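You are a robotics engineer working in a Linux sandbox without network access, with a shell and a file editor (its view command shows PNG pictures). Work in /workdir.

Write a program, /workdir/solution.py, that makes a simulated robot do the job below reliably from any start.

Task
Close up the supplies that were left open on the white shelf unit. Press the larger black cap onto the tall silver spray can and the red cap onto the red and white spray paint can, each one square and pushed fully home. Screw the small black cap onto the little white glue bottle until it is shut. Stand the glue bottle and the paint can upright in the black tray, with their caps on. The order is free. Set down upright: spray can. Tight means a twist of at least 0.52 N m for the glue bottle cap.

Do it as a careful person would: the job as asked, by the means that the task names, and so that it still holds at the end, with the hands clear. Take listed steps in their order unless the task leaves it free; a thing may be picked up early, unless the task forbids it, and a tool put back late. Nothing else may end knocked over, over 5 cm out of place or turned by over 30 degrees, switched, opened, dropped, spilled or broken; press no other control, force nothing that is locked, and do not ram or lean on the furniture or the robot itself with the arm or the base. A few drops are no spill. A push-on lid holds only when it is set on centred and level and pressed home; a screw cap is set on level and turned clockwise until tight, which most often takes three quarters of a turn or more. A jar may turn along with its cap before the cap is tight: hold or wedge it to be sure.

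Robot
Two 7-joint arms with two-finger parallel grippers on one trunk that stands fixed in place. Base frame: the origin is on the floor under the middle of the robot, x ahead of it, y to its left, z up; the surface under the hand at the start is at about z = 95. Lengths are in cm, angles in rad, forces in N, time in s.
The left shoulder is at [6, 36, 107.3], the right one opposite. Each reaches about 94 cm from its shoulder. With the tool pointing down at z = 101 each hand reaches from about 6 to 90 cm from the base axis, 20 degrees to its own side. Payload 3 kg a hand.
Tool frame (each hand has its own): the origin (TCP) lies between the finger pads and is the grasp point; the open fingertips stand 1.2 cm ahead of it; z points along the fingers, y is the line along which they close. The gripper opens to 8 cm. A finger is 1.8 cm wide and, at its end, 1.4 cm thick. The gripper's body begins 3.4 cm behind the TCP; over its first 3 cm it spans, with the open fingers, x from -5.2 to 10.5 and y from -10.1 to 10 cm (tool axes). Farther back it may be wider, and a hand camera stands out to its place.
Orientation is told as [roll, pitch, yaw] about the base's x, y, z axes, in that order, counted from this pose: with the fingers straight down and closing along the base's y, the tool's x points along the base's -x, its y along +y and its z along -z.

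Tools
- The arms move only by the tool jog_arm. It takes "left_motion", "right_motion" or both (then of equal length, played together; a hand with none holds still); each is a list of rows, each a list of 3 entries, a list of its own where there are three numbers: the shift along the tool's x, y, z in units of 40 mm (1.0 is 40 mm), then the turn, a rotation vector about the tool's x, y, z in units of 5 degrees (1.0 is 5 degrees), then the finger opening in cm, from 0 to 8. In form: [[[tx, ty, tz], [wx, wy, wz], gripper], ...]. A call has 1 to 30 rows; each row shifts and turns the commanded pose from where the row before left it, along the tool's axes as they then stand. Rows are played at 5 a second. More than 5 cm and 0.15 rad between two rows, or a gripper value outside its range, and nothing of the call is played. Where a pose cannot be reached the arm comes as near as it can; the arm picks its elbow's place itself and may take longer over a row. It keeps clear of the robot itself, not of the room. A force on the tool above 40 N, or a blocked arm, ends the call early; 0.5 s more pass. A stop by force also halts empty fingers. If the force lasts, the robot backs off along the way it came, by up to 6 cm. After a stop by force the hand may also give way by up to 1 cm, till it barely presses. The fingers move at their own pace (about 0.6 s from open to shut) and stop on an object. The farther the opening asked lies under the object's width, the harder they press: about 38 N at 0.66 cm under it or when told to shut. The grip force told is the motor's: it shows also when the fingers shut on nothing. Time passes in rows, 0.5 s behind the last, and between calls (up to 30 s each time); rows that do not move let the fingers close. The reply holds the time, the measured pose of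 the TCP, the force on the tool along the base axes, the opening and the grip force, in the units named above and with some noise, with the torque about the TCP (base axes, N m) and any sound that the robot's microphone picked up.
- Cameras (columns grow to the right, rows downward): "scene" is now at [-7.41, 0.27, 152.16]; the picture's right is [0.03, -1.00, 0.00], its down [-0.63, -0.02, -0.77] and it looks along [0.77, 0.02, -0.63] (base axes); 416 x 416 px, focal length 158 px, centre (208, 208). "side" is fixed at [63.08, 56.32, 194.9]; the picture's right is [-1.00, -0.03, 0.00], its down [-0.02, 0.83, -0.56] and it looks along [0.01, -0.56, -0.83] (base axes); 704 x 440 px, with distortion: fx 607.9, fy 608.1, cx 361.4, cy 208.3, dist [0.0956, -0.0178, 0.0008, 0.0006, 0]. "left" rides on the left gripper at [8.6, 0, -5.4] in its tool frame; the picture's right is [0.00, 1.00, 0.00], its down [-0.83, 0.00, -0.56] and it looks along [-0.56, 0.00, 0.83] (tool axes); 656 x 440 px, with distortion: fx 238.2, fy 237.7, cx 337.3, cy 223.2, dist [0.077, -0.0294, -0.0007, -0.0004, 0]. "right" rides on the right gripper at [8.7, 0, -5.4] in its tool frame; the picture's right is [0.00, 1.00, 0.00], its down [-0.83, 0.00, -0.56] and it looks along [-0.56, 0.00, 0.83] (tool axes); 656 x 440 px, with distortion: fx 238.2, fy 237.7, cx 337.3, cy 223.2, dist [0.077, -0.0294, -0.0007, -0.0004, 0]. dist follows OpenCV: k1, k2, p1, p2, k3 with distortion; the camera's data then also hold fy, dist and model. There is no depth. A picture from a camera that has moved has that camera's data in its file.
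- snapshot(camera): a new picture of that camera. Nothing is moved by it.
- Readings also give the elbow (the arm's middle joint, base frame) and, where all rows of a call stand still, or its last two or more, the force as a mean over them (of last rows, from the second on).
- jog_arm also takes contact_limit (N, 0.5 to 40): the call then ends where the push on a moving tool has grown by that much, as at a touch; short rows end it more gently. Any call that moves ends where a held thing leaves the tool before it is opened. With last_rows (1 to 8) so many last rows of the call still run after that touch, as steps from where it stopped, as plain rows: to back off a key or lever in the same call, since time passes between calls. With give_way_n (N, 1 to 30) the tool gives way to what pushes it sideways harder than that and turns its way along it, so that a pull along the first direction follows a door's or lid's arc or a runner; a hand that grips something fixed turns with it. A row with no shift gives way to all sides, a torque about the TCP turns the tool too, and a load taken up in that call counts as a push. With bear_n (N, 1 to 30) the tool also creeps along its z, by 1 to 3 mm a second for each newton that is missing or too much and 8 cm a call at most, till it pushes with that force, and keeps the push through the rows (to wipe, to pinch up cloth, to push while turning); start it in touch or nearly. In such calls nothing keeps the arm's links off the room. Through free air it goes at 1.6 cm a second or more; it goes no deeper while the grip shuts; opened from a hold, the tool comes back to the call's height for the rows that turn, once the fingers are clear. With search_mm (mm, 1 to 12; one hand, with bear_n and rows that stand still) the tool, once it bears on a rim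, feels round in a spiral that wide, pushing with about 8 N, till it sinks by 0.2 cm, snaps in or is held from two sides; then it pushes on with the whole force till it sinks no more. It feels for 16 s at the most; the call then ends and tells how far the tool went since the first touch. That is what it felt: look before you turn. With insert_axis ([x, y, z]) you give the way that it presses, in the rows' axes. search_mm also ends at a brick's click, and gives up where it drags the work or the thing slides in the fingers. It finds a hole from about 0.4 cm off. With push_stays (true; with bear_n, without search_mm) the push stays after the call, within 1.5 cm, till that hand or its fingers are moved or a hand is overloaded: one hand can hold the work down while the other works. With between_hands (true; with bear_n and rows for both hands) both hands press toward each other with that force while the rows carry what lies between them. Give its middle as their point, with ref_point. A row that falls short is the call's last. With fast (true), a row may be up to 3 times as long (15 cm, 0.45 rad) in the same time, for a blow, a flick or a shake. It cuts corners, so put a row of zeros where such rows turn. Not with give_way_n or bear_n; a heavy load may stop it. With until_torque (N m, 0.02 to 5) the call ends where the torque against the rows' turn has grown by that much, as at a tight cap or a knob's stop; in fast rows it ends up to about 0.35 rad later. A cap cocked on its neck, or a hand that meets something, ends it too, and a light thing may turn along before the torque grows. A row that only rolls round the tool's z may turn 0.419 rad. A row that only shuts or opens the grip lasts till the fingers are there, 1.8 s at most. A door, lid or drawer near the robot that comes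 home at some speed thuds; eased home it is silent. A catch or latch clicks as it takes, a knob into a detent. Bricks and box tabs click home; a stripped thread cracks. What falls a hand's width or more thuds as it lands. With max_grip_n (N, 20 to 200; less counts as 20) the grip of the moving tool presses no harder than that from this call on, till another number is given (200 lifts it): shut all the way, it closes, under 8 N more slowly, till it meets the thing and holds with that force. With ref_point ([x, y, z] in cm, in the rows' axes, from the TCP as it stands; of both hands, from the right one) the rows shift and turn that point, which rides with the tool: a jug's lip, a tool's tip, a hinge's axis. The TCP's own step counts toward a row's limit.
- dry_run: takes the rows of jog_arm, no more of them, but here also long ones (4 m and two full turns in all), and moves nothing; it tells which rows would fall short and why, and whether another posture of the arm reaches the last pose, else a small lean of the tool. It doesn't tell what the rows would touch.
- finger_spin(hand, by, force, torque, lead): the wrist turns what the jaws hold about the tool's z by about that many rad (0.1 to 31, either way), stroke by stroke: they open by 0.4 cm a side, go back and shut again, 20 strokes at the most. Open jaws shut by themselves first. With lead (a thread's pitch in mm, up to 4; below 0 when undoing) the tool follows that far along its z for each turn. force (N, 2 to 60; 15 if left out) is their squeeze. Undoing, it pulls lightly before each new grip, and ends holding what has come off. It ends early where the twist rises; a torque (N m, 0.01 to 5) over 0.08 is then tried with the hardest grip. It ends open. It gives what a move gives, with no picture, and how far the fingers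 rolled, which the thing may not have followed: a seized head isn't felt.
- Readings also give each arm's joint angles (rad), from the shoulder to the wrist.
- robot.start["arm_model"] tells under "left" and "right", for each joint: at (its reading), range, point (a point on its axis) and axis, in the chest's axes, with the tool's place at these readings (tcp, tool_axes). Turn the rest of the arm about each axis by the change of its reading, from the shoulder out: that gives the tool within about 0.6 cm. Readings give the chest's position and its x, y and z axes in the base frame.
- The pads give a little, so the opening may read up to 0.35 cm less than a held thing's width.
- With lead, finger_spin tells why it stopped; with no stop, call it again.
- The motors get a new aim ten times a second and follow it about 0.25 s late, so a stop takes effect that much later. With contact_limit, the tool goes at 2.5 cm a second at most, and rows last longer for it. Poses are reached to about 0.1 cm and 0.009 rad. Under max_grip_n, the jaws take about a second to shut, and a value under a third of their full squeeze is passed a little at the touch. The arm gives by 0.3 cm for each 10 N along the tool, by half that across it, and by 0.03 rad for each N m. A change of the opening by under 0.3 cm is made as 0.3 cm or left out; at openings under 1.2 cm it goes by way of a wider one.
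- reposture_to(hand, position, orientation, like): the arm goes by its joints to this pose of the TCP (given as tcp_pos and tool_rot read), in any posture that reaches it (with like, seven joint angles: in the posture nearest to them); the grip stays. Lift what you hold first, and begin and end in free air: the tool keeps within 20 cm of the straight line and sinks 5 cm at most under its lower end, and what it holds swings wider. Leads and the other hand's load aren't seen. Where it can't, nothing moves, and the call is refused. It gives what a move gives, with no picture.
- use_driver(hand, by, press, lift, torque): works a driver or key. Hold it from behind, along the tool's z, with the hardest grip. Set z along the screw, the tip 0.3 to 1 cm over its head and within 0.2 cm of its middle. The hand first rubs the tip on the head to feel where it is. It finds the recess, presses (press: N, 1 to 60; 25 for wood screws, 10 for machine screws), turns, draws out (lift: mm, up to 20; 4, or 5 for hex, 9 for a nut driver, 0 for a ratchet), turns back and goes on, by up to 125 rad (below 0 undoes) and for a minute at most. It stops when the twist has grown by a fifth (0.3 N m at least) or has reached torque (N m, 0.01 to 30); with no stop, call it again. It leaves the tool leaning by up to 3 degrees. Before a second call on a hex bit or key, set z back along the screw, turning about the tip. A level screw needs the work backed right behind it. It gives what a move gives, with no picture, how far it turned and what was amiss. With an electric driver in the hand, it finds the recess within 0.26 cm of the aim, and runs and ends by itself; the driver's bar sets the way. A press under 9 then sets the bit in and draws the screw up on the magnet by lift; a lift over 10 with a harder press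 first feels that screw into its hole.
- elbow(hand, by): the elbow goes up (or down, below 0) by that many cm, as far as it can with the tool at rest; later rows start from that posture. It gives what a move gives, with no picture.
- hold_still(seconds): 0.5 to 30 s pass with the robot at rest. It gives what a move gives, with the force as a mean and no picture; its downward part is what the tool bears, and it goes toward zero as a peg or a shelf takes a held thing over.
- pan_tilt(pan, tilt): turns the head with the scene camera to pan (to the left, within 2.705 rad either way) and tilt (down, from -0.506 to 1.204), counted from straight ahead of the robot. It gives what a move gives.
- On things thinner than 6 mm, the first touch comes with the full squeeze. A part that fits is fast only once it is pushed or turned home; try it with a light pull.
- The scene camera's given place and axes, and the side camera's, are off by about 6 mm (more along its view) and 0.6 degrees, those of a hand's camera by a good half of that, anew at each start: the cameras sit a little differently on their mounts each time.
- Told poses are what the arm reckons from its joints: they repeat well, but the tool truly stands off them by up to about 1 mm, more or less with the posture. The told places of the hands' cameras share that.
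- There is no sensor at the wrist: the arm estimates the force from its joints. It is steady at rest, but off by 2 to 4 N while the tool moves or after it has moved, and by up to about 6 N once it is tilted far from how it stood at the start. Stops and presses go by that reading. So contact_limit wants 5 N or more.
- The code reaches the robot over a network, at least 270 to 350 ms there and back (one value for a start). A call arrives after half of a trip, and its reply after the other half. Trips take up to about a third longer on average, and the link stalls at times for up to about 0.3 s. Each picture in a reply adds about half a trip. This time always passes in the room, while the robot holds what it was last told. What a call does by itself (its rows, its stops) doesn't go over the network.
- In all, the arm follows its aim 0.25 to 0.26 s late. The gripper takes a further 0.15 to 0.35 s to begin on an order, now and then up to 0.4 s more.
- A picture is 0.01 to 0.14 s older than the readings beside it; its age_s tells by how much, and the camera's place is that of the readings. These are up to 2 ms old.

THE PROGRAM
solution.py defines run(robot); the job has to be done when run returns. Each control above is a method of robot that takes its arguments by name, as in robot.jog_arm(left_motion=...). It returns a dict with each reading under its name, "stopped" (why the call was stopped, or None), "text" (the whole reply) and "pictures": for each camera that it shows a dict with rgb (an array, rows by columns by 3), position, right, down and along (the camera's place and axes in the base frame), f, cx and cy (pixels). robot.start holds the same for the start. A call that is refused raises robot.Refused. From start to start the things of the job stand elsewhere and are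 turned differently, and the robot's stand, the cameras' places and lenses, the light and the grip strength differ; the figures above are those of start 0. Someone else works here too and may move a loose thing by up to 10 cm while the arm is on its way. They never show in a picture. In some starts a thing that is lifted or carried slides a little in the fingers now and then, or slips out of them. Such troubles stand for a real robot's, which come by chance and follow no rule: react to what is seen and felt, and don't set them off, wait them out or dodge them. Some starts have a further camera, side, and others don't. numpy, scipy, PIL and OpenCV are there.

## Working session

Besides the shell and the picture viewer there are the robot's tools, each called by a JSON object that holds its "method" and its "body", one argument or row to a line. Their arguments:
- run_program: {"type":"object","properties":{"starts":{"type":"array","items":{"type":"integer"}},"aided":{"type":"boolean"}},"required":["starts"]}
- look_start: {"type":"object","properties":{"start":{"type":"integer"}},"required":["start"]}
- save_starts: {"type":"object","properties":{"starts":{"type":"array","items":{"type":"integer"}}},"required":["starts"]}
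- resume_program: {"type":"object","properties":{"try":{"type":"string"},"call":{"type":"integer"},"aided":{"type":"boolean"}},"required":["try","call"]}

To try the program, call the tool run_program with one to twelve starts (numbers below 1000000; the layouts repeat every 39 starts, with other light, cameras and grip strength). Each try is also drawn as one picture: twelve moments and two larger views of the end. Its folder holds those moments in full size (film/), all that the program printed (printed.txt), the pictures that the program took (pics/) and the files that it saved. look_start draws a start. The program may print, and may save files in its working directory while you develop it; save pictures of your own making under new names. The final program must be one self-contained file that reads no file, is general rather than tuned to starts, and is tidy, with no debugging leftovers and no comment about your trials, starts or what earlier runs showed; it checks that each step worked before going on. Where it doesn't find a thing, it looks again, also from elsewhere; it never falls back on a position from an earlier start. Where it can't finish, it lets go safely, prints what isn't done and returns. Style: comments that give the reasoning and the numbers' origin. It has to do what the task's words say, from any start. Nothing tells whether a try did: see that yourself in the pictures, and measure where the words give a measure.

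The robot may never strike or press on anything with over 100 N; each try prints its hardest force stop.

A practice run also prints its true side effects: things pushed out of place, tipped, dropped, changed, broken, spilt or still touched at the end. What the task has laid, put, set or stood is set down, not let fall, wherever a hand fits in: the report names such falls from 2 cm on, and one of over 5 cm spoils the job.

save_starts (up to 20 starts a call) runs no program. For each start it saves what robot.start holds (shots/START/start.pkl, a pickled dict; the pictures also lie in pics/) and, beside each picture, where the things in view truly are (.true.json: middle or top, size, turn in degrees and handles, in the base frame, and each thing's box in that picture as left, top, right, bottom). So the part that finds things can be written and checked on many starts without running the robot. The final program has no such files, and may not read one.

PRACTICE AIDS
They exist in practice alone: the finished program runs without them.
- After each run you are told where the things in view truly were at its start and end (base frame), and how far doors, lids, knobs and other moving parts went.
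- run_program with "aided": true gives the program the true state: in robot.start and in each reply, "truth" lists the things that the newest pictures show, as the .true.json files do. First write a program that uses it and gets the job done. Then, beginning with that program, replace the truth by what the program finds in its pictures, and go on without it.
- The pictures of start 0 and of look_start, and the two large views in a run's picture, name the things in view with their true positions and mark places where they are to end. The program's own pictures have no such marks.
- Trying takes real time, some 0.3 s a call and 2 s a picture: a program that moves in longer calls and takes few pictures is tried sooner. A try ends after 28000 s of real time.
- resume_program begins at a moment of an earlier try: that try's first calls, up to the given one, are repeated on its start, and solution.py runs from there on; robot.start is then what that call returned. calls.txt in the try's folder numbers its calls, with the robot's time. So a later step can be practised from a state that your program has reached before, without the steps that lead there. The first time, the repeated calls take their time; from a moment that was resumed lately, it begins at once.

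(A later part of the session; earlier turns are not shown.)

```bash
cd /workdir; cat > truth.py <<'E'
import json,glob,pickle,os
def truth(s):
    T={}
    for f in glob.glob(f'/workdir/shots/{s}/pics/*.true.json'):
        for t in json.load(open(f))['things']: T[t['name']]=t
    return T
def start(s): return pickle.load(open(f'/workdir/shots/{s}/start.pkl','rb'))
def starts(): return sorted(int(x) for x in os.listdir('/workdir/shots'))
if __name__=='__main__':
    for s in starts():
        T=truth(s); d=start(s)
        print(s, list(d['pictures']), d['left_tcp_pos'], d['right_tcp_pos'], d['head pan, tilt'])
        for n,t in T.items():
            if 'size' in t: print('    ',n,t['centre'],t['size'],t['yaw'],t['foot_top_z'])
E
python3 truth.py
```

```text
0 ['scene', 'right', 'left', 'side'] [37.89, 15.76, 143.63] [45.23, -17.56, 138.27] [0.03, 0.688]
     hair spray can [72.5, 17.5, 108.1] [5.6, 5.6, 26.3] 52.0 [95.0, 121.3]
     spray can [74.4, -4.8, 103.9] [6.6, 6.6, 17.9] 125.0 [95.0, 112.9]
     glue bottle [55.6, 3.2, 100.3] [4.2, 4.2, 10.7] 170.0 [95.0, 105.7]
     black tray [91.4, 3.7, 98.5] [19.0, 30.0, 7.0] 45.0 [95.0, 102.0]
1 ['scene', 'right', 'left', 'side'] [31.68, 11.1, 145.39] [36.52, -18.8, 144.06] [0.044, 0.522]
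     hair spray can [69.3, 20.6, 108.1] [5.6, 5.6, 26.3] -149.0 [95.0, 121.3]
     spray can [65.5, -8.2, 103.9] [6.6, 6.6, 17.9] -141.0 [95.0, 112.9]
     glue bottle [72.2, -32.0, 100.3] [4.2, 4.2, 10.7] -37.0 [95.0, 105.7]
     black tray [86.0, 0.0, 98.5] [19.0, 30.0, 7.0] -154.0 [95.0, 102.0]
2 ['scene', 'right', 'left', 'side'] [40.02, 9.45, 141.15] [41.38, -25.3, 144.07] [-0.262, 0.419]
     hair spray can [83.9, 11.6, 108.1] [5.6, 5.6, 26.3] 118.0 [95.0, 121.3]
     spray can [73.8, -0.5, 103.9] [6.6, 6.6, 17.9] -4.0 [95.0, 112.9]
     glue bottle [64.9, -21.8, 100.3] [4.2, 4.2, 10.7] -84.0 [95.0, 105.7]
     black tray [97.2, -14.6, 98.5] [19.0, 30.0, 7.0] -43.0 [95.0, 102.0]
3 ['scene', 'right', 'left', 'side'] [31.85, 10.93, 143.84] [44.28, -19.91, 135.57] [-0.11, 0.703]
     hair spray can [52.0, 9.7, 108.1] [5.6, 5.6, 26.3] 57.0 [95.0, 121.3]
     spray can [36.1, -3.5, 103.9] [6.6, 6.6, 17.9] 117.0 [95.0, 112.9]
     glue bottle [69.6, -33.7, 100.3] [4.2, 4.2, 10.7] -150.0 [95.0, 105.7]
     black tray [78.6, 2.6, 98.5] [19.0, 30.0, 7.0] -32.0 [95.0, 102.0]
     glue bottle cap [51.1, -8.3, 95.8] [3.8, 3.8, 1.6] -45.0 [95.0, 96.6]
     lid [44.1, 4.5, 97.6] [6.6, 6.6, 5.1] -45.0 [95.0, 100.1]
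4 ['scene', 'right', 'left', 'side'] [37.91, 15.71, 144.21] [42.27, -23.85, 143.44] [0.054, 0.571]
     hair spray can [52.2, 20.2, 108.1] [5.6, 5.6, 26.3] -175.0 [95.0, 121.3]
     spray can [40.3, 7.5, 103.9] [6.6, 6.6, 17.9] -32.0 [95.0, 112.9]
     glue bottle [80.3, -27.6, 100.3] [4.2, 4.2, 10.7] 133.0 [95.0, 105.7]
     black tray [81.9, -0.7, 98.5] [19.0, 30.0, 7.0] -48.0 [95.0, 102.0]
5 ['scene', 'right', 'left', 'side'] [45.42, 17.12, 137.79] [43.44, -21.56, 137.36] [0.148, 0.583]
     hair spray can [66.8, 12.9, 108.1] [5.6, 5.6, 26.3] 144.0 [95.0, 121.3]
     spray can [57.1, 1.2, 103.9] [6.6, 6.6, 17.9] -49.0 [95.0, 112.9]
     glue bottle [68.3, -3.3, 100.3] [4.2, 4.2, 10.7] -179.0 [95.0, 105.7]
     black tray [87.8, -5.8, 98.5] [19.0, 30.0, 7.0] 128.0 [95.0, 102.0]
     lid [47.1, 7.5, 97.6] [6.6, 6.6, 5.1] -45.0 [95.0, 100.1]
     hair spray cap [61.9, 22.3, 97.2] [6.2, 5.9, 4.4] -45.0 [95.0, 99.4]
6 ['scene', 'right', 'left', 'side'] [45.17, 17.72, 139.89] [42.55, -23.2, 142.06] [-0.147, 0.737]
     hair spray can [60.9, 6.2, 108.1] [5.6, 5.6, 26.3] 104.0 [95.0, 121.3]
     spray can [75.2, -14.6, 103.9] [6.6, 6.6, 17.9] 21.0 [95.0, 112.9]
     glue bottle [72.4, -24.6, 100.3] [4.2, 4.2, 10.7] 54.0 [95.0, 105.7]
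     black tray [89.8, 1.3, 98.5] [19.0, 30.0, 7.0] 54.0 [95.0, 102.0]
     hair spray cap [58.4, 16.5, 97.2] [6.2, 5.9, 4.4] -45.0 [95.0, 99.4]
     lid [43.6, 1.7, 97.6] [6.6, 6.6, 5.1] -45.0 [95.0, 100.1]
7 ['scene', 'right', 'left', 'side'] [40.39, 7.59, 138.63] [43.5, -21.48, 140.72] [-0.084, 0.614]
     hair spray can [62.4, 17.7, 108.1] [5.6, 5.6, 26.3] -55.0 [95.0, 121.3]
     spray can [71.3, -23.6, 103.9] [6.6, 6.6, 17.9] 28.0 [95.0, 112.9]
     glue bottle [59.7, -28.0, 100.3] [4.2, 4.2, 10.7] 122.0 [95.0, 105.7]
     black tray [90.2, 0.2, 98.5] [19.0, 30.0, 7.0] -74.0 [95.0, 102.0]
     lid [42.4, -4.2, 97.6] [6.6, 6.6, 5.1] -45.0 [95.0, 100.1]
     hair spray cap [57.2, 10.7, 97.2] [6.2, 5.9, 4.4] -45.0 [95.0, 99.4]
8 ['scene', 'right', 'left', 'side'] [47.83, 27.0, 141.59] [45.65, -16.4, 138.27] [0.058, 0.576]
     hair spray can [73.4, 21.6, 108.1] [5.6, 5.6, 26.3] 76.0 [95.0, 121.3]
     spray can [46.7, 4.9, 103.9] [6.6, 6.6, 17.9] 83.0 [95.0, 112.9]
     glue bottle [58.0, -10.0, 100.3] [4.2, 4.2, 10.7] 42.0 [95.0, 105.7]
     black tray [82.9, -4.0, 98.5] [19.0, 30.0, 7.0] 93.0 [95.0, 102.0]
     glue bottle cap [42.6, -10.1, 95.8] [3.8, 3.8, 1.6] -45.0 [95.0, 96.6]
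9 ['scene', 'right', 'left', 'side'] [43.78, 20.79, 139.27] [40.02, -9.0, 138.25] [0.014, 0.62]
     hair spray can [71.0, 30.3, 108.1] [5.6, 5.6, 26.3] 32.0 [95.0, 121.3]
     spray can [67.8, 19.0, 103.9] [6.6, 6.6, 17.9] 148.0 [95.0, 112.9]
     glue bottle [71.8, -13.2, 100.3] [4.2, 4.2, 10.7] -40.0 [95.0, 105.7]
     black tray [88.2, 2.3, 98.5] [19.0, 30.0, 7.0] -144.0 [95.0, 102.0]
     lid [43.3, 2.0, 97.6] [6.6, 6.6, 5.1] -45.0 [95.0, 100.1]
     glue bottle cap [50.3, -10.7, 95.8] [3.8, 3.8, 1.6] -45.0 [95.0, 96.6]
     hair spray cap [58.1, 16.8, 97.2] [6.2, 5.9, 4.4] -45.0 [95.0, 99.4]
10 ['scene', 'right', 'left', 'side'] [46.78, 12.72, 138.52] [48.57, -21.72, 139.43] [0.04, 0.522]
     hair spray can [59.3, 21.8, 108.1] [5.6, 5.6, 26.3] 135.0 [95.0, 121.3]
     spray can [58.0, -9.8, 103.9] [6.6, 6.6, 17.9] 152.0 [95.0, 112.9]
     glue bottle [59.9, -28.9, 100.3] [4.2, 4.2, 10.7] 131.0 [95.0, 105.7]
     black tray [79.6, 5.8, 98.5] [19.0, 30.0, 7.0] 126.0 [95.0, 102.0]
     hair spray cap [50.7, 17.2, 97.2] [6.2, 5.9, 4.4] -45.0 [95.0, 99.4]
     lid [35.9, 2.3, 97.6] [6.6, 6.6, 5.1] -45.0 [95.0, 100.1]
11 ['scene', 'right', 'left', 'side'] [43.35, 21.79, 135.82] [46.02, -15.5, 138.15] [0.134, 0.515]
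     hair spray can [75.7, 20.3, 108.1] [5.6, 5.6, 26.3] 24.0 [95.0, 121.3]
     spray can [56.4, -11.5, 103.9] [6.6, 6.6, 17.9] -51.0 [95.0, 112.9]
     glue bottle [75.0, 4.4, 100.3] [4.2, 4.2, 10.7] 23.0 [95.0, 105.7]
     black tray [91.0, -7.5, 98.5] [19.0, 30.0, 7.0] 133.0 [95.0, 102.0]
     lid [50.3, 10.7, 97.6] [6.6, 6.6, 5.1] -45.0 [95.0, 100.1]
     hair spray cap [65.1, 25.6, 97.2] [6.2, 5.9, 4.4] -45.0 [95.0, 99.4]
12 ['scene', 'right', 'left', 'side'] [45.56, 16.62, 139.26] [45.33, -17.42, 136.4] [0.061, 0.581]
     hair spray can [66.0, 29.8, 108.1] [5.6, 5.6, 26.3] 44.0 [95.0, 121.3]
     spray can [66.4, 11.5, 103.9] [6.6, 6.6, 17.9] 72.0 [95.0, 112.9]
     glue bottle [75.9, -25.9, 100.3] [4.2, 4.2, 10.7] -154.0 [95.0, 105.7]
     black tray [90.7, -4.0, 98.5] [19.0, 30.0, 7.0] 151.0 [95.0, 102.0]
     glue bottle cap [51.9, -7.5, 95.8] [3.8, 3.8, 1.6] -45.0 [95.0, 96.6]
     lid [44.8, 5.2, 97.6] [6.6, 6.6, 5.1] -45.0 [95.0, 100.1]
     hair spray cap [59.7, 20.1, 97.2] [6.2, 5.9, 4.4] -45.0 [95.0, 99.4]
13 ['scene', 'right', 'left', 'side'] [41.47, 25.22, 134.91] [47.12, -11.54, 135.59] [0.082, 0.621]
     hair spray can [74.9, 25.4, 108.1] [5.6, 5.6, 26.3] -45.0 [95.0, 121.3]
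     spray can [68.2, 15.0, 103.9] [6.6, 6.6, 17.9] 17.0 [95.0, 112.9]
     glue bottle [79.6, -6.3, 100.3] [4.2, 4.2, 10.7] -148.0 [95.0, 105.7]
     black tray [90.4, 2.8, 98.5] [19.0, 30.0, 7.0] 45.0 [95.0, 102.0]
     glue bottle cap [53.7, -5.7, 95.8] [3.8, 3.8, 1.6] -45.0 [95.0, 96.6]
     lid [46.6, 7.0, 97.6] [6.6, 6.6, 5.1] -45.0 [95.0, 100.1]
     hair spray cap [61.4, 21.9, 97.2] [6.2, 5.9, 4.4] -45.0 [95.0, 99.4]
14 ['scene', 'right', 'left', 'side'] [33.58, 0.46, 137.34] [49.44, -46.46, 138.18] [-0.293, 0.703]
     hair spray can [63.2, -26.7, 108.1] [5.6, 5.6, 26.3] -142.0 [95.0, 121.3]
     spray can [38.0, -15.0, 103.9] [6.6, 6.6, 17.9] -118.0 [95.0, 112.9]
     glue bottle [63.2, -42.0, 100.3] [4.2, 4.2, 10.7] 73.0 [95.0, 105.7]
     black tray [94.5, -22.0, 98.5] [19.0, 30.0, 7.0] -113.0 [95.0, 102.0]
     glue bottle cap [42.7, -37.9, 95.8] [3.8, 3.8, 1.6] -45.0 [95.0, 96.6]
     hair spray cap [50.5, -10.3, 97.2] [6.2, 5.9, 4.4] -45.0 [95.0, 99.4]
15 ['scene', 'right', 'left', 'side'] [39.04, 12.77, 142.59] [45.59, -29.91, 138.4] [0.056, 0.653]
     hair spray can [56.0, 25.5, 108.1] [5.6, 5.6, 26.3] -69.0 [95.0, 121.3]
     spray can [71.3, -18.4, 103.9] [6.6, 6.6, 17.9] 130.0 [95.0, 112.9]
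     glue bottle [78.4, -26.7, 100.3] [4.2, 4.2, 10.7] 65.0 [95.0, 105.7]
     black tray [92.3, 2.1, 98.5] [19.0, 30.0, 7.0] -159.0 [95.0, 102.0]
     glue bottle cap [49.8, -17.3, 95.8] [3.8, 3.8, 1.6] -45.0 [95.0, 96.6]
16 ['scene', 'right', 'left', 'side'] [33.14, 5.77, 145.16] [42.07, -24.08, 134.67] [-0.061, 0.702]
     hair spray can [60.0, 16.8, 108.1] [5.6, 5.6, 26.3] -140.0 [95.0, 121.3]
     spray can [67.2, -4.5, 103.9] [6.6, 6.6, 17.9] 88.0 [95.0, 112.9]
     glue bottle [55.6, -27.9, 100.3] [4.2, 4.2, 10.7] 124.0 [95.0, 105.7]
     black tray [80.5, -16.7, 98.5] [19.0, 30.0, 7.0] 126.0 [95.0, 102.0]
     glue bottle cap [53.0, -20.5, 95.8] [3.8, 3.8, 1.6] -45.0 [95.0, 96.6]
     lid [46.0, -7.8, 97.6] [6.6, 6.6, 5.1] -45.0 [95.0, 100.1]
17 ['scene', 'right', 'left', 'side'] [43.99, 20.47, 139.64] [32.43, -8.78, 144.3] [0.035, 0.607]
     hair spray can [64.1, 23.1, 108.1] [5.6, 5.6, 26.3] 179.0 [95.0, 121.3]
     spray can [49.1, 12.5, 103.9] [6.6, 6.6, 17.9] 12.0 [95.0, 112.9]
     glue bottle [69.5, -9.8, 100.3] [4.2, 4.2, 10.7] -30.0 [95.0, 105.7]
     black tray [81.1, 8.3, 98.5] [19.0, 30.0, 7.0] -43.0 [95.0, 102.0]
     hair spray cap [57.0, 17.4, 97.2] [6.2, 5.9, 4.4] -45.0 [95.0, 99.4]
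18 ['scene', 'right', 'left', 'side'] [33.31, 3.57, 141.62] [42.21, -46.94, 134.54] [-0.166, 0.557]
     hair spray can [73.0, -13.6, 108.1] [5.6, 5.6, 26.3] -87.0 [95.0, 121.3]
     spray can [75.8, -41.5, 103.9] [6.6, 6.6, 17.9] -146.0 [95.0, 112.9]
     glue bottle [64.4, -23.7, 100.3] [4.2, 4.2, 10.7] -158.0 [95.0, 105.7]
     black tray [92.7, -24.9, 98.5] [19.0, 30.0, 7.0] 131.0 [95.0, 102.0]
     glue bottle cap [54.0, -33.6, 95.8] [3.8, 3.8, 1.6] -45.0 [95.0, 96.6]
19 ['scene', 'right', 'left', 'side'] [55.01, 25.34, 135.89] [42.25, -23.93, 144.09] [-0.04, 0.702]
     hair spray can [56.4, 21.7, 108.1] [5.6, 5.6, 26.3] 9.0 [95.0, 121.3]
     spray can [52.5, -8.0, 103.9] [6.6, 6.6, 17.9] -13.0 [95.0, 112.9]
     glue bottle [81.2, -27.7, 100.3] [4.2, 4.2, 10.7] 73.0 [95.0, 105.7]
     black tray [80.9, -5.2, 98.5] [19.0, 30.0, 7.0] -135.0 [95.0, 102.0]
     hair spray cap [66.0, 26.4, 97.2] [6.2, 5.9, 4.4] -45.0 [95.0, 99.4]
     lid [51.1, 11.5, 97.6] [6.6, 6.6, 5.1] -45.0 [95.0, 100.1]
20 ['scene', 'right', 'left', 'side'] [43.84, 20.76, 141.89] [38.6, -14.05, 141.63] [-0.138, 0.634]
     hair spray can [81.8, 13.7, 108.1] [5.6, 5.6, 26.3] -13.0 [95.0, 121.3]
     spray can [74.2, 7.3, 103.9] [6.6, 6.6, 17.9] -125.0 [95.0, 112.9]
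     glue bottle [72.1, -5.9, 100.3] [4.2, 4.2, 10.7] -127.0 [95.0, 105.7]
     black tray [87.3, -13.0, 98.5] [19.0, 30.0, 7.0] -49.0 [95.0, 102.0]
     lid [43.9, -5.7, 97.6] [6.6, 6.6, 5.1] -45.0 [95.0, 100.1]
21 ['scene', 'right', 'left', 'side'] [37.49, 16.85, 143.22] [39.58, -10.76, 140.57] [0.061, 0.665]
     hair spray can [65.8, 23.1, 108.1] [5.6, 5.6, 26.3] 91.0 [95.0, 121.3]
     spray can [47.9, 13.9, 103.9] [6.6, 6.6, 17.9] 91.0 [95.0, 112.9]
     glue bottle [46.7, -17.3, 100.3] [4.2, 4.2, 10.7] 166.0 [95.0, 105.7]
     black tray [85.6, 4.0, 98.5] [19.0, 30.0, 7.0] 66.0 [95.0, 102.0]
     lid [43.1, 3.5, 97.6] [6.6, 6.6, 5.1] -45.0 [95.0, 100.1]
22 ['scene', 'right', 'left', 'side'] [46.34, 14.37, 138.67] [44.85, -18.58, 139.96] [0.014, 0.644]
     hair spray can [61.6, 26.1, 108.1] [5.6, 5.6, 26.3] 99.0 [95.0, 121.3]
     spray can [45.9, 4.5, 103.9] [6.6, 6.6, 17.9] 37.0 [95.0, 112.9]
     glue bottle [57.3, -25.2, 100.3] [4.2, 4.2, 10.7] 80.0 [95.0, 105.7]
     black tray [73.2, -4.2, 98.5] [19.0, 30.0, 7.0] 99.0 [95.0, 102.0]
     hair spray cap [49.1, 18.8, 97.2] [6.2, 5.9, 4.4] -45.0 [95.0, 99.4]
     lid [34.2, 4.0, 97.6] [6.6, 6.6, 5.1] -45.0 [95.0, 100.1]
23 ['scene', 'right', 'left', 'side'] [40.67, 5.67, 137.47] [42.81, -35.29, 137.09] [-0.042, 0.447]
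     hair spray can [58.3, 0.7, 108.1] [5.6, 5.6, 26.3] -145.0 [95.0, 121.3]
     spray can [61.5, -16.5, 103.9] [6.6, 6.6, 17.9] -4.0 [95.0, 112.9]
     glue bottle [71.6, -37.2, 100.3] [4.2, 4.2, 10.7] -93.0 [95.0, 105.7]
     black tray [97.1, -16.7, 98.5] [19.0, 30.0, 7.0] 153.0 [95.0, 102.0]
     lid [51.7, -20.6, 97.6] [6.6, 6.6, 5.1] -45.0 [95.0, 100.1]
     glue bottle cap [58.8, -33.3, 95.8] [3.8, 3.8, 1.6] -45.0 [95.0, 96.6]
24 ['scene', 'right', 'left', 'side'] [39.69, 27.81, 143.84] [32.76, -7.4, 143.66] [0.033, 0.604]
     hair spray can [68.8, 26.7, 108.1] [5.6, 5.6, 26.3] -4.0 [95.0, 121.3]
     spray can [57.8, 13.9, 103.9] [6.6, 6.6, 17.9] 51.0 [95.0, 112.9]
     glue bottle [47.2, -9.2, 100.3] [4.2, 4.2, 10.7] -110.0 [95.0, 105.7]
     black tray [88.1, 7.4, 98.5] [19.0, 30.0, 7.0] 20.0 [95.0, 102.0]
25 ['scene', 'right', 'left', 'side'] [42.1, 24.28, 141.0] [40.23, -7.92, 138.77] [0.08, 0.49]
     hair spray can [79.6, 30.2, 108.1] [5.6, 5.6, 26.3] -45.0 [95.0, 121.3]
     spray can [55.9, 23.1, 103.9] [6.6, 6.6, 17.9] -113.0 [95.0, 112.9]
     glue bottle [54.7, -19.0, 100.3] [4.2, 4.2, 10.7] -60.0 [95.0, 105.7]
     black tray [87.3, -5.8, 98.5] [19.0, 30.0, 7.0] 125.0 [95.0, 102.0]
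26 ['scene', 'right', 'left', 'side'] [39.35, 11.65, 141.45] [45.46, -34.69, 137.56] [-0.072, 0.539]
     hair spray can [72.6, 2.8, 108.1] [5.6, 5.6, 26.3] 43.0 [95.0, 121.3]
     spray can [50.1, -6.6, 103.9] [6.6, 6.6, 17.9] -57.0 [95.0, 112.9]
     glue bottle [70.4, -25.0, 100.3] [4.2, 4.2, 10.7] 2.0 [95.0, 105.7]
     black tray [97.7, -17.1, 98.5] [19.0, 30.0, 7.0] 68.0 [95.0, 102.0]
     glue bottle cap [55.6, -30.1, 95.8] [3.8, 3.8, 1.6] -45.0 [95.0, 96.6]
     lid [48.5, -17.4, 97.6] [6.6, 6.6, 5.1] -45.0 [95.0, 100.1]
27 ['scene', 'right', 'left', 'side'] [46.12, 15.02, 139.62] [52.28, -31.08, 136.2] [-0.171, 0.606]
     hair spray can [67.8, 13.1, 108.1] [5.6, 5.6, 26.3] -67.0 [95.0, 121.3]
     spray can [46.2, -7.8, 103.9] [6.6, 6.6, 17.9] 135.0 [95.0, 112.9]
     glue bottle [74.0, -29.2, 100.3] [4.2, 4.2, 10.7] 78.0 [95.0, 105.7]
     black tray [87.0, -3.2, 98.5] [19.0, 30.0, 7.0] -22.0 [95.0, 102.0]
     hair spray cap [51.0, 11.4, 97.2] [6.2, 5.9, 4.4] -45.0 [95.0, 99.4]
     glue bottle cap [43.2, -16.2, 95.8] [3.8, 3.8, 1.6] -45.0 [95.0, 96.6]
28 ['scene', 'right', 'left', 'side'] [32.74, 7.64, 142.22] [36.92, -17.87, 143.19] [0.049, 0.597]
     hair spray can [69.7, 12.8, 108.1] [5.6, 5.6, 26.3] -24.0 [95.0, 121.3]
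     spray can [58.1, -8.0, 103.9] [6.6, 6.6, 17.9] -127.0 [95.0, 112.9]
     glue bottle [81.0, -30.6, 100.3] [4.2, 4.2, 10.7] -79.0 [95.0, 105.7]
     black tray [94.8, -8.6, 98.5] [19.0, 30.0, 7.0] 79.0 [95.0, 102.0]
29 ['scene', 'right', 'left', 'side'] [41.04, -1.61, 132.43] [40.13, -55.36, 140.98] [-0.674, 0.545]
     hair spray can [62.0, -32.6, 108.1] [5.6, 5.6, 26.3] -129.0 [95.0, 121.3]
     spray can [35.7, -28.9, 103.9] [6.6, 6.6, 17.9] 163.0 [95.0, 112.9]
     glue bottle [36.5, -62.4, 100.3] [4.2, 4.2, 10.7] -167.0 [95.0, 105.7]
     black tray [63.4, -60.3, 98.5] [19.0, 30.0, 7.0] -72.0 [95.0, 102.0]
30 ['scene', 'right', 'left', 'side'] [43.94, 20.43, 142.15] [37.61, -16.44, 144.96] [-0.089, 0.668]
     hair spray can [67.0, 16.4, 108.1] [5.6, 5.6, 26.3] 43.0 [95.0, 121.3]
     spray can [53.3, -0.4, 103.9] [6.6, 6.6, 17.9] -31.0 [95.0, 112.9]
     glue bottle [49.4, -20.5, 100.3] [4.2, 4.2, 10.7] 34.0 [95.0, 105.7]
     black tray [89.4, 1.2, 98.5] [19.0, 30.0, 7.0] 162.0 [95.0, 102.0]
     hair spray cap [50.4, 17.5, 97.2] [6.2, 5.9, 4.4] -45.0 [95.0, 99.4]
31 ['scene', 'right', 'left', 'side'] [46.47, 14.09, 137.14] [47.26, -24.37, 136.89] [0.033, 0.515]
     hair spray can [61.2, 26.5, 108.1] [5.6, 5.6, 26.3] 127.0 [95.0, 121.3]
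     spray can [52.8, -17.1, 103.9] [6.6, 6.6, 17.9] -121.0 [95.0, 112.9]
     glue bottle [66.8, -27.2, 100.3] [4.2, 4.2, 10.7] -129.0 [95.0, 105.7]
     black tray [80.8, -16.1, 98.5] [19.0, 30.0, 7.0] -145.0 [95.0, 102.0]
     hair spray cap [50.6, 11.0, 97.2] [6.2, 5.9, 4.4] -45.0 [95.0, 99.4]
     glue bottle cap [42.9, -16.5, 95.8] [3.8, 3.8, 1.6] -45.0 [95.0, 96.6]
     lid [35.8, -3.8, 97.6] [6.6, 6.6, 5.1] -45.0 [95.0, 100.1]
32 ['scene', 'right', 'left', 'side'] [31.14, 12.56, 144.92] [43.83, -20.79, 139.88] [-0.017, 0.635]
     hair spray can [65.1, 24.8, 108.1] [5.6, 5.6, 26.3] 127.0 [95.0, 121.3]
     spray can [60.9, 9.8, 103.9] [6.6, 6.6, 17.9] 150.0 [95.0, 112.9]
     glue bottle [65.7, -29.8, 100.3] [4.2, 4.2, 10.7] 129.0 [95.0, 105.7]
     black tray [79.6, -12.3, 98.5] [19.0, 30.0, 7.0] 142.0 [95.0, 102.0]
33 ['scene', 'right', 'left', 'side'] [39.82, 10.01, 140.84] [53.8, -31.26, 137.13] [-0.028, 0.536]
     hair spray can [68.2, 19.8, 108.1] [5.6, 5.6, 26.3] 95.0 [95.0, 121.3]
     spray can [63.3, 3.1, 103.9] [6.6, 6.6, 17.9] 103.0 [95.0, 112.9]
     glue bottle [67.0, -34.6, 100.3] [4.2, 4.2, 10.7] 13.0 [95.0, 105.7]
     black tray [81.0, -16.9, 98.5] [19.0, 30.0, 7.0] -115.0 [95.0, 102.0]
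     glue bottle cap [48.8, -16.2, 95.8] [3.8, 3.8, 1.6] -45.0 [95.0, 96.6]
     lid [41.7, -3.5, 97.6] [6.6, 6.6, 5.1] -45.0 [95.0, 100.1]
34 ['scene', 'right', 'left', 'side'] [46.57, 13.57, 138.54] [44.38, -19.62, 139.93] [-0.192, 0.59]
     hair spray can [75.1, 7.5, 108.1] [5.6, 5.6, 26.3] -161.0 [95.0, 121.3]
     spray can [39.9, 8.2, 103.9] [6.6, 6.6, 17.9] -78.0 [95.0, 112.9]
     glue bottle [74.5, -33.6, 100.3] [4.2, 4.2, 10.7] 43.0 [95.0, 105.7]
     black tray [91.6, -6.2, 98.5] [19.0, 30.0, 7.0] -69.0 [95.0, 102.0]
     hair spray cap [57.1, 10.8, 97.2] [6.2, 5.9, 4.4] -45.0 [95.0, 99.4]
     glue bottle cap [49.3, -16.8, 95.8] [3.8, 3.8, 1.6] -45.0 [95.0, 96.6]
     lid [42.2, -4.0, 97.6] [6.6, 6.6, 5.1] -45.0 [95.0, 100.1]
35 ['scene', 'right', 'left', 'side'] [32.36, 9.12, 144.94] [42.63, -23.1, 142.29] [0.024, 0.522]
     hair spray can [70.4, 16.2, 108.1] [5.6, 5.6, 26.3] 171.0 [95.0, 121.3]
     spray can [53.2, 3.4, 103.9] [6.6, 6.6, 17.9] 61.0 [95.0, 112.9]
     glue bottle [63.9, -27.8, 100.3] [4.2, 4.2, 10.7] 96.0 [95.0, 105.7]
     black tray [90.9, -0.8, 98.5] [19.0, 30.0, 7.0] -22.0 [95.0, 102.0]
36 ['scene', 'right', 'left', 'side'] [44.9, 18.43, 137.89] [43.73, -20.95, 141.09] [-0.003, 0.438]
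     hair spray can [73.8, 11.0, 108.1] [5.6, 5.6, 26.3] 134.0 [95.0, 121.3]
     spray can [64.3, -5.2, 103.9] [6.6, 6.6, 17.9] -92.0 [95.0, 112.9]
     glue bottle [73.5, -19.9, 100.3] [4.2, 4.2, 10.7] 1.0 [95.0, 105.7]
     black tray [91.6, -14.3, 98.5] [19.0, 30.0, 7.0] -134.0 [95.0, 102.0]
     lid [48.9, 2.2, 97.6] [6.6, 6.6, 5.1] -45.0 [95.0, 100.1]
     hair spray cap [63.7, 17.0, 97.2] [6.2, 5.9, 4.4] -45.0 [95.0, 99.4]
37 ['scene', 'right', 'left', 'side'] [32.25, 9.06, 144.67] [38.07, -15.26, 144.2] [-0.017, 0.674]
     hair spray can [68.4, 24.5, 108.1] [5.6, 5.6, 26.3] -153.0 [95.0, 121.3]
     spray can [75.0, 1.6, 103.9] [6.6, 6.6, 17.9] 51.0 [95.0, 112.9]
     glue bottle [74.0, -25.4, 100.3] [4.2, 4.2, 10.7] 121.0 [95.0, 105.7]
     black tray [93.3, -13.1, 98.5] [19.0, 30.0, 7.0] -69.0 [95.0, 102.0]
38 ['scene', 'right', 'left', 'side'] [33.37, -4.03, 138.61] [38.68, -43.83, 134.86] [-0.29, 0.525]
     hair spray can [68.0, -22.8, 108.1] [5.6, 5.6, 26.3] -69.0 [95.0, 121.3]
     spray can [64.3, -31.6, 103.9] [6.6, 6.6, 17.9] -43.0 [95.0, 112.9]
     glue bottle [44.6, -41.6, 100.3] [4.2, 4.2, 10.7] -95.0 [95.0, 105.7]
     black tray [91.4, -34.4, 98.5] [19.0, 30.0, 7.0] -51.0 [95.0, 102.0]
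     glue bottle cap [50.6, -37.1, 95.8] [3.8, 3.8, 1.6] -45.0 [95.0, 96.6]
     lid [43.6, -24.3, 97.6] [6.6, 6.6, 5.1] -45.0 [95.0, 100.1]
39 ['scene', 'right', 'left', 'side'] [41.89, 24.44, 142.86] [46.4, -14.15, 137.2] [0.169, 0.459]
     hair spray can [72.5, 17.5, 108.1] [5.6, 5.6, 26.3] 52.0 [95.0, 121.3]
     spray can [74.4, -4.8, 103.9] [6.6, 6.6, 17.9] 125.0 [95.0, 112.9]
     glue bottle [55.6, 3.2, 100.3] [4.2, 4.2, 10.7] 170.0 [95.0, 105.7]
     black tray [91.4, 3.7, 98.5] [19.0, 30.0, 7.0] 45.0 [95.0, 102.0]
     glue bottle cap [54.6, -4.8, 95.8] [3.8, 3.8, 1.6] -45.0 [95.0, 96.6]
     lid [47.5, 7.9, 97.6] [6.6, 6.6, 5.1] -45.0 [95.0, 100.1]
```

```bash
cd /workdir; mkdir -p v; cat > mont.py <<'E'
import sys, numpy as np, cv2
from truth import *
def mont(ims, cols, path, scale=1):
    h=max(i.shape[0] for i in ims); w=max(i.shape[1] for i in ims)
    rows=(len(ims)+cols-1)//cols
    M=np.zeros((rows*h,cols*w,3),np.uint8)
    for k,i in enumerate(ims):
        M[k//cols*h:k//cols*h+i.shape[0],k%cols*w:k%cols*w+i.shape[1]]=i
    if scale!=1: M=cv2.resize(M,None,fx=scale,fy=scale,interpolation=cv2.INTER_AREA if scale<1 else cv2.INTER_CUBIC)
    cv2.imwrite(path,M[:,:,::-1])
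if __name__=='__main__':
    cam=sys.argv[1]; ss=[int(x) for x in sys.argv[2].split(',')]
    ims=[]
    for s in ss:
        im=start(s)['pictures'][cam]['rgb'].copy()
        cv2.putText(im,str(s),(5,20),0,0.7,(255,255,0),2); ims.append(im)
    mont(ims,3,'v/m.png',float(sys.argv[3]) if len(sys.argv)>3 else 1)
E
python3 mont.py side 1,2,3,4,5,6,14,29,38 0.8; cp v/m.png v/m1.png;python3 mont.py left 1,2,3,4,5,6,14,29,38 0.9; cp v/m.png v/m2.png
```

```text
(no output)
```

View /workdir/v/m1.png

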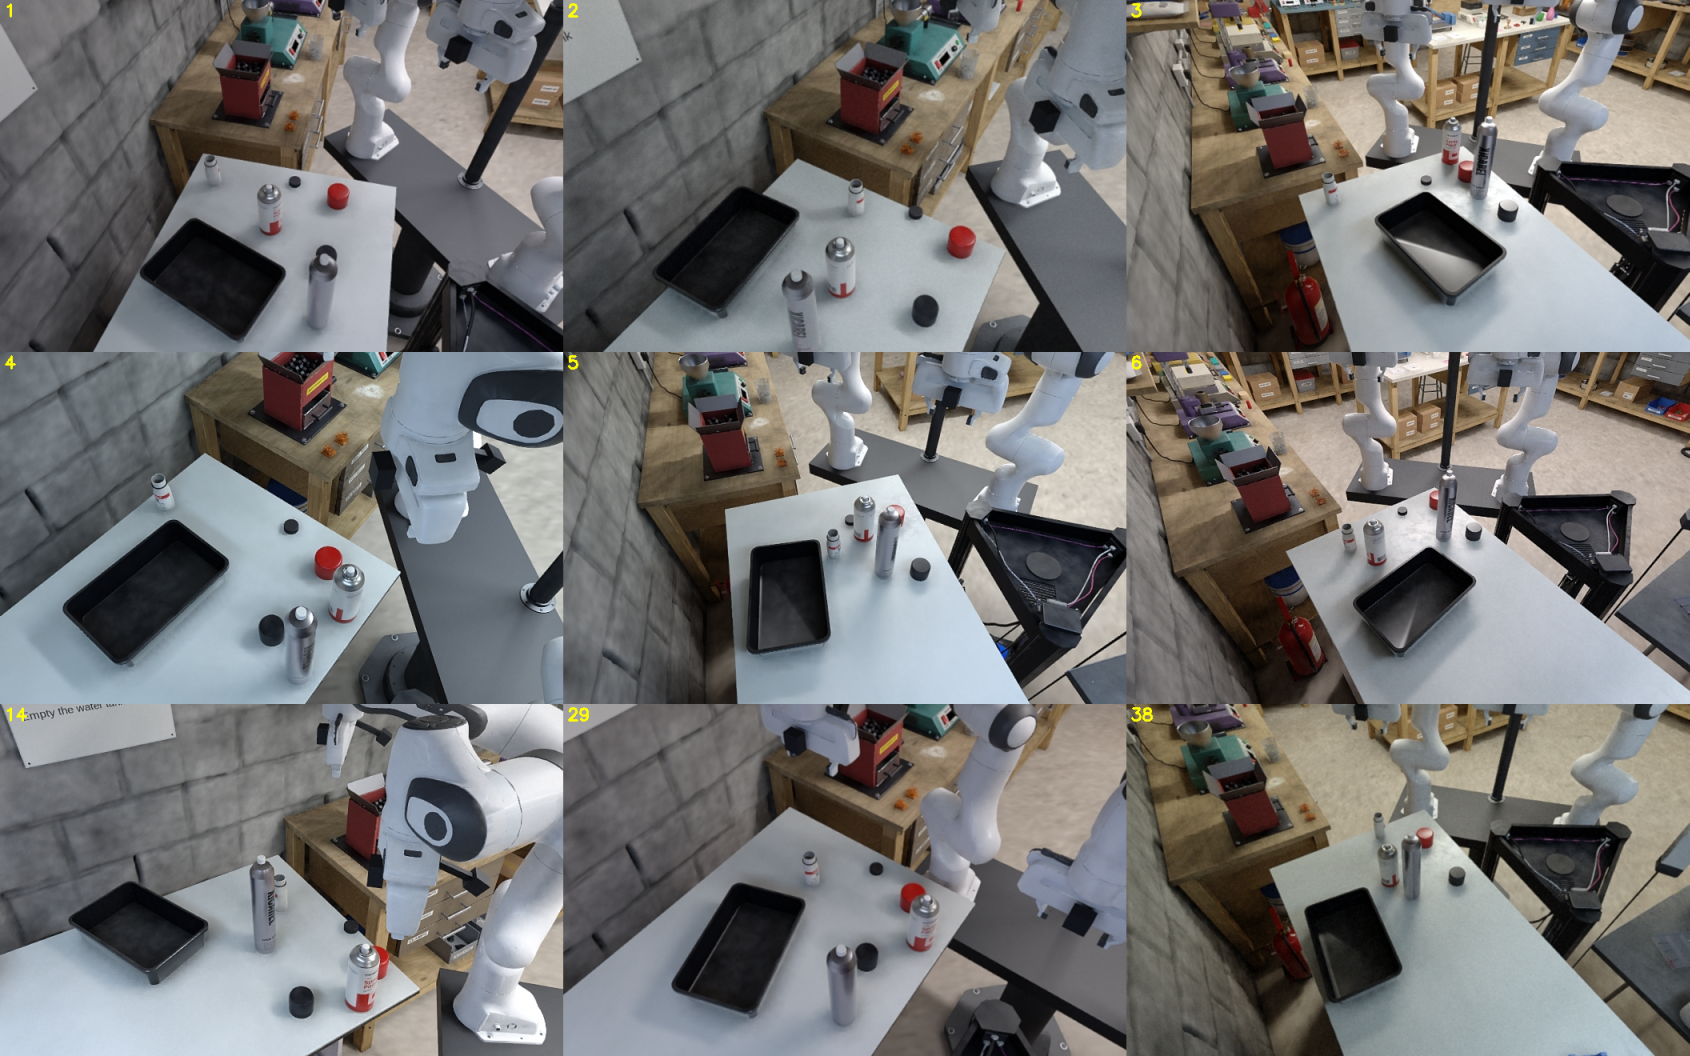

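View /workdir/v/m2.png

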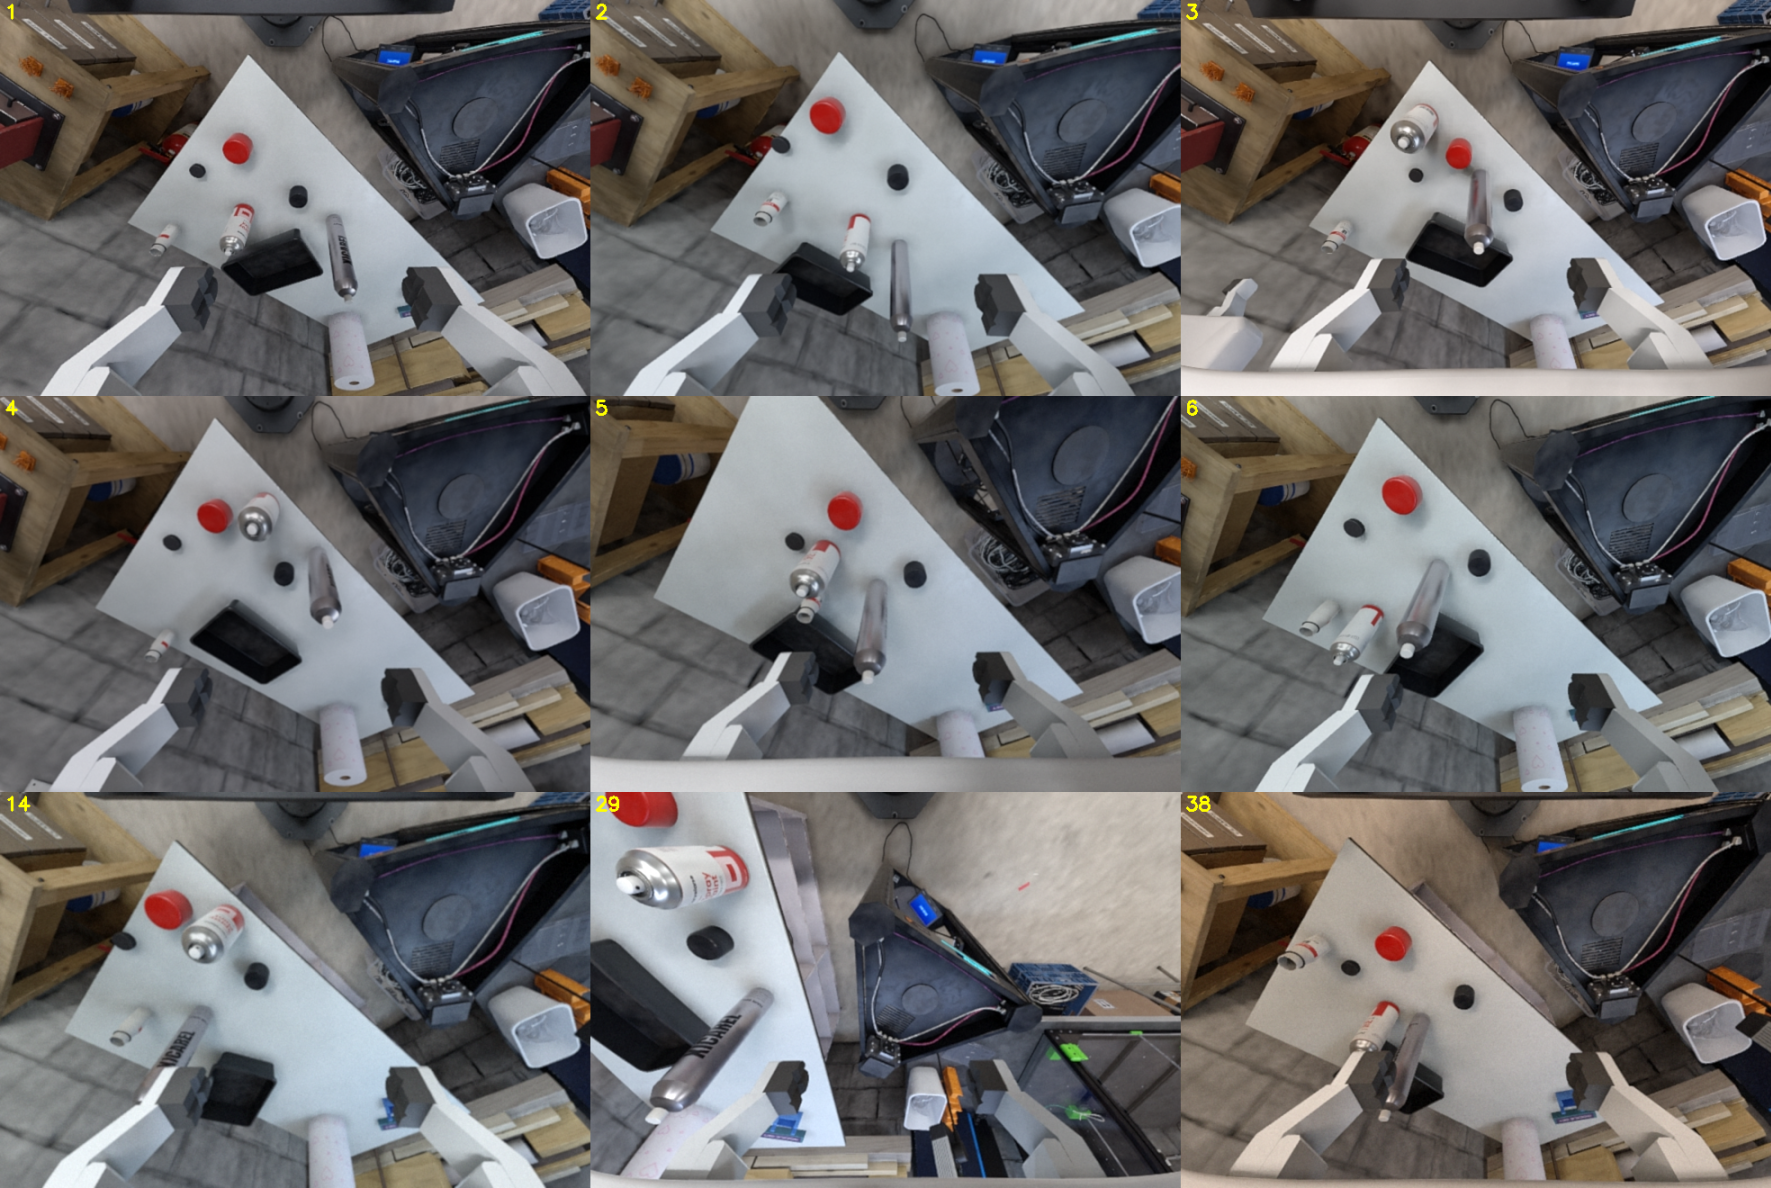

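```bash
cd /workdir
cat > solution.py <<'E'
import numpy as np, pickle, time, os, sys
from scipy.spatial.transform import Rotation as Rot
R0=np.diag([-1.,1,-1])
def Rof(rpy): return Rot.from_euler('xyz',rpy).as_matrix()@R0
def tool(az,tilt,flip=False):
    R=Rot.from_euler('z',az,degrees=True).as_matrix()@Rot.from_euler('y',-tilt,degrees=True).as_matrix()@R0
    return R@np.diag([-1.,-1,1]) if flip else R
LOG=[]
def run(robot):
    st=dict(robot.start)
    def upd(r,tag):
        st.update({k:v for k,v in r.items()})
        LOG.append((tag,r))
        return r
    def move(h,p,R,g=8,**kw):
        p0=np.array(st[h+'_tcp_pos']); Ra=Rof(st[h+'_tool_rot']); p=np.array(p,float)
        w=Rot.from_matrix(Ra.T@R).as_rotvec()
        n=int(max(1,np.ceil(np.linalg.norm(p-p0)/3),np.ceil(np.linalg.norm(w)/0.12)))
        rows=[]
        for i in range(n):
            Ri=Ra@Rot.from_rotvec(w*i/n).as_matrix()
            rows.append([list(Ri.T@(p-p0)/n/4),list(np.degrees(w)/n/5),g])
        d=robot.dry_run(**{h+'_motion':rows[:30]})
        print('DRY',d['text'][:600], [k for k in d])
        for k in range(0,n,30):
            r=upd(robot.jog_arm(**{h+'_motion':rows[k:k+30]},**kw),('move',h,p,R))
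        print(h,p,'->',r[h+'_tcp_pos'],np.round(Rot.from_matrix(Rof(r[h+'_tool_rot']).T@R).as_rotvec(),3),r[h+'_joint angles'],r['stopped'],list(r['pictures']),r['time'])
        return r
    print(os.getcwd(), sys.version, [a for a in dir(robot) if not a.startswith('_')])
    r=move('right',[50,-15,125],tool(0,0))
    print(r['text'])
    r=upd(robot.snapshot(camera='right'),'snap'); print(r['text'])
    move('right',[55,-15,130],tool(60,0)); upd(robot.snapshot(camera='right'),'snap')
    upd(robot.snapshot(camera='side'),'snap')
    move('right',[55,-15,125],tool(-60,0)); upd(robot.snapshot(camera='right'),'snap')
    upd(robot.snapshot(camera='side'),'snap')
    move('right',[55,-15,125],tool(0,0))
    move('right',[65,-15,125],tool(20,45)); upd(robot.snapshot(camera='right'),'snap')
    upd(robot.snapshot(camera='side'),'snap')
    move('right',[65,-15,125],tool(20,80)); upd(robot.snapshot(camera='right'),'snap')
    upd(robot.snapshot(camera='side'),'snap')
    move('right',[55,-15,130],tool(0,0))
    move('right',[55,-15,130],tool(-90,0))
    move('right',[55,-15,130],tool(-160,0))
    move('right',[60,-15,125],tool(20,45,True)); upd(robot.snapshot(camera='right'),'snap')
    upd(robot.snapshot(camera='side'),'snap')
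    r=upd(robot.elbow(hand='right',by=-10),'elbow'); print(r['text'])
    move('right',[62,-15,125],tool(20,45,True))
    r=upd(robot.hold_still(seconds=0.5),'hold'); print(r['text'])
    pickle.dump(LOG,open('log.pkl','wb'))
E
```

```text
(no output)
```

{"method": "run_program", "body": {
  "starts": [0],
  "aided": true
}}

```text
start 0: the program ran to its end; ended at 39 s after 35 calls; force stops 0; side effects: none; picture: runs/003_start0/film.png
truly, at the start (base frame, cm): hair spray can middle [72.5, 17.5, 108.1], turned 52.0 degrees; spray can middle [74.4, -4.8, 103.9], turned 125.0 degrees; glue bottle middle [55.6, 3.2, 100.3], turned 170.0 degrees; black tray middle [91.4, 3.7, 98.5], turned 45.0 degrees; hair spray button middle [72.5, 17.5, 122.5], slid to -0.0 (shut 0.0, open 0.4)
truly, at the end (base frame, cm): hair spray can middle [72.5, 17.5, 108.1], turned 52.0 degrees; spray can middle [74.4, -4.8, 103.9], turned 125.0 degrees; glue bottle middle [55.6, 3.2, 100.3], turned 170.0 degrees; black tray middle [91.4, 3.7, 98.5], turned 45.0 degrees; glue bottle cap middle [54.6, -4.8, 95.8], turned -45.0 degrees; hair spray button middle [72.5, 17.5, 122.5], slid to -0.0 (shut 0.0, open 0.4); lid middle [47.5, 7.9, 97.6], turned -45.0 degrees
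truly, parts that move: hair spray button slides from 0 (shut) to 4 (open) mm: -0 at the start, -0 to -0 on the way, -0 at the end
, -15.0, 129.89] [-0.002 -0.001  0.339] [-1.993, -1.386, 0.658, 1.401, 1.491, 2.496, 2.07] None [] 32.8
DRY right hand would fall short: row 1, 2, 3, 4, 5, 6, 7, 8 (row 1: joint 7 at its end (1 is at the shoulder); short by 0.8 cm and 0.087 rad; another posture of the arm reaches the last pose) ['stopped', 'text', 'right hand would fall short', 'truth', 'pictures']
right [ 60. -15. 125.] -> [55.09, -14.96, 129.83] [-0.129  0.768  0.322] [-2.056, -1.44, 0.583, 1.412, 1.585, 2.557, 2.066] None [] 34.1
time: 36.2
left_tcp_pos: [37.9, 15.76, 143.63]
left_tool_rot: [0.0, 0.0, 0.0]
left_ft_force: [-0.5, 0.8, 0.2]
left_torque: [-0.12, -0.06, -0.01]
left_grip_width: 8.0
left_gripper_force: 0.0
left_joint angles: [0.298, -0.316, 0.183, 1.421, 0.063, 2.033, 0.501]
left_elbow: [3.49, 35.21, 139.91]
right_tcp_pos: [55.08, -14.97, 129.82]
right_tool_rot: [0.004, 0.009, -2.454]
right_ft_force: [0.3, -0.9, -0.6]
right_torque: [0.04, 0.01, -0.02]
right_grip_width: 8.0
right_gripper_force: 0.0
right_joint angles: [-2.056, -1.438, 0.583, 1.412, 1.583, 2.557, 2.066]
right_elbow: [24.2, -11.19, 118.31]
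right hand out of reach, approached as far as the arm can: row 1
chest position: [0.01, -0.01, 107.3]
chest axes: [[1.0, 0.0, 0.0], [0.0, 1.0, 0.0], [0.0, 0.0, 1.0]]
head pan, tilt: [0.03, 0.688]
DRY right hand would fall short: row 1, 2, 3, 4, 5, 6, 7, 8 (row 1: joint 7 at its end (1 is at the shoulder); short by 1.0 cm and 0.105 rad; another posture of the arm reaches the last pose) ['stopped', 'text', 'right hand would fall short', 'truth', 'pictures']
right [ 62. -15. 125.] -> [55.17, -14.97, 129.75] [-0.123  0.761  0.314] [-2.053, -1.445, 0.583, 1.422, 1.585, 2.548, 2.075] None [] 37.5
time: 38.7
left_tcp_pos: [37.9, 15.76, 143.63]
left_tool_rot: [0.0, 0.0, 0.0]
left_ft_force: [-0.5, 0.7, 0.2]
left_mean force: [-0.48, 0.73, 0.21]
left_torque: [-0.1, -0.06, -0.05]
left_grip_width: 8.0
left_gripper_force: 0.1
left_joint angles: [0.298, -0.318, 0.183, 1.421, 0.063, 2.033, 0.501]
left_elbow: [3.49, 35.21, 139.91]
right_tcp_pos: [55.17, -14.97, 129.75]
right_tool_rot: [0.009, 0.016, -2.463]
right_ft_force: [0.7, -0.6, -0.3]
right_mean force: [0.68, -0.58, -0.34]
right_torque: [-0.07, -0.04, 0.09]
right_grip_width: 8.0
right_gripper_force: 0.1
right_joint angles: [-2.053, -1.445, 0.583, 1.422, 1.585, 2.548, 2.075]
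right_elbow: [24.08, -11.1, 118.11]
chest position: [0.01, -0.01, 107.3]
chest axes: [[1.0, 0.0, 0.0], [0.0, 1.0, 0.0], [0.0, 0.0, 1.0]]
head pan, tilt: [0.03, 0.688]
```

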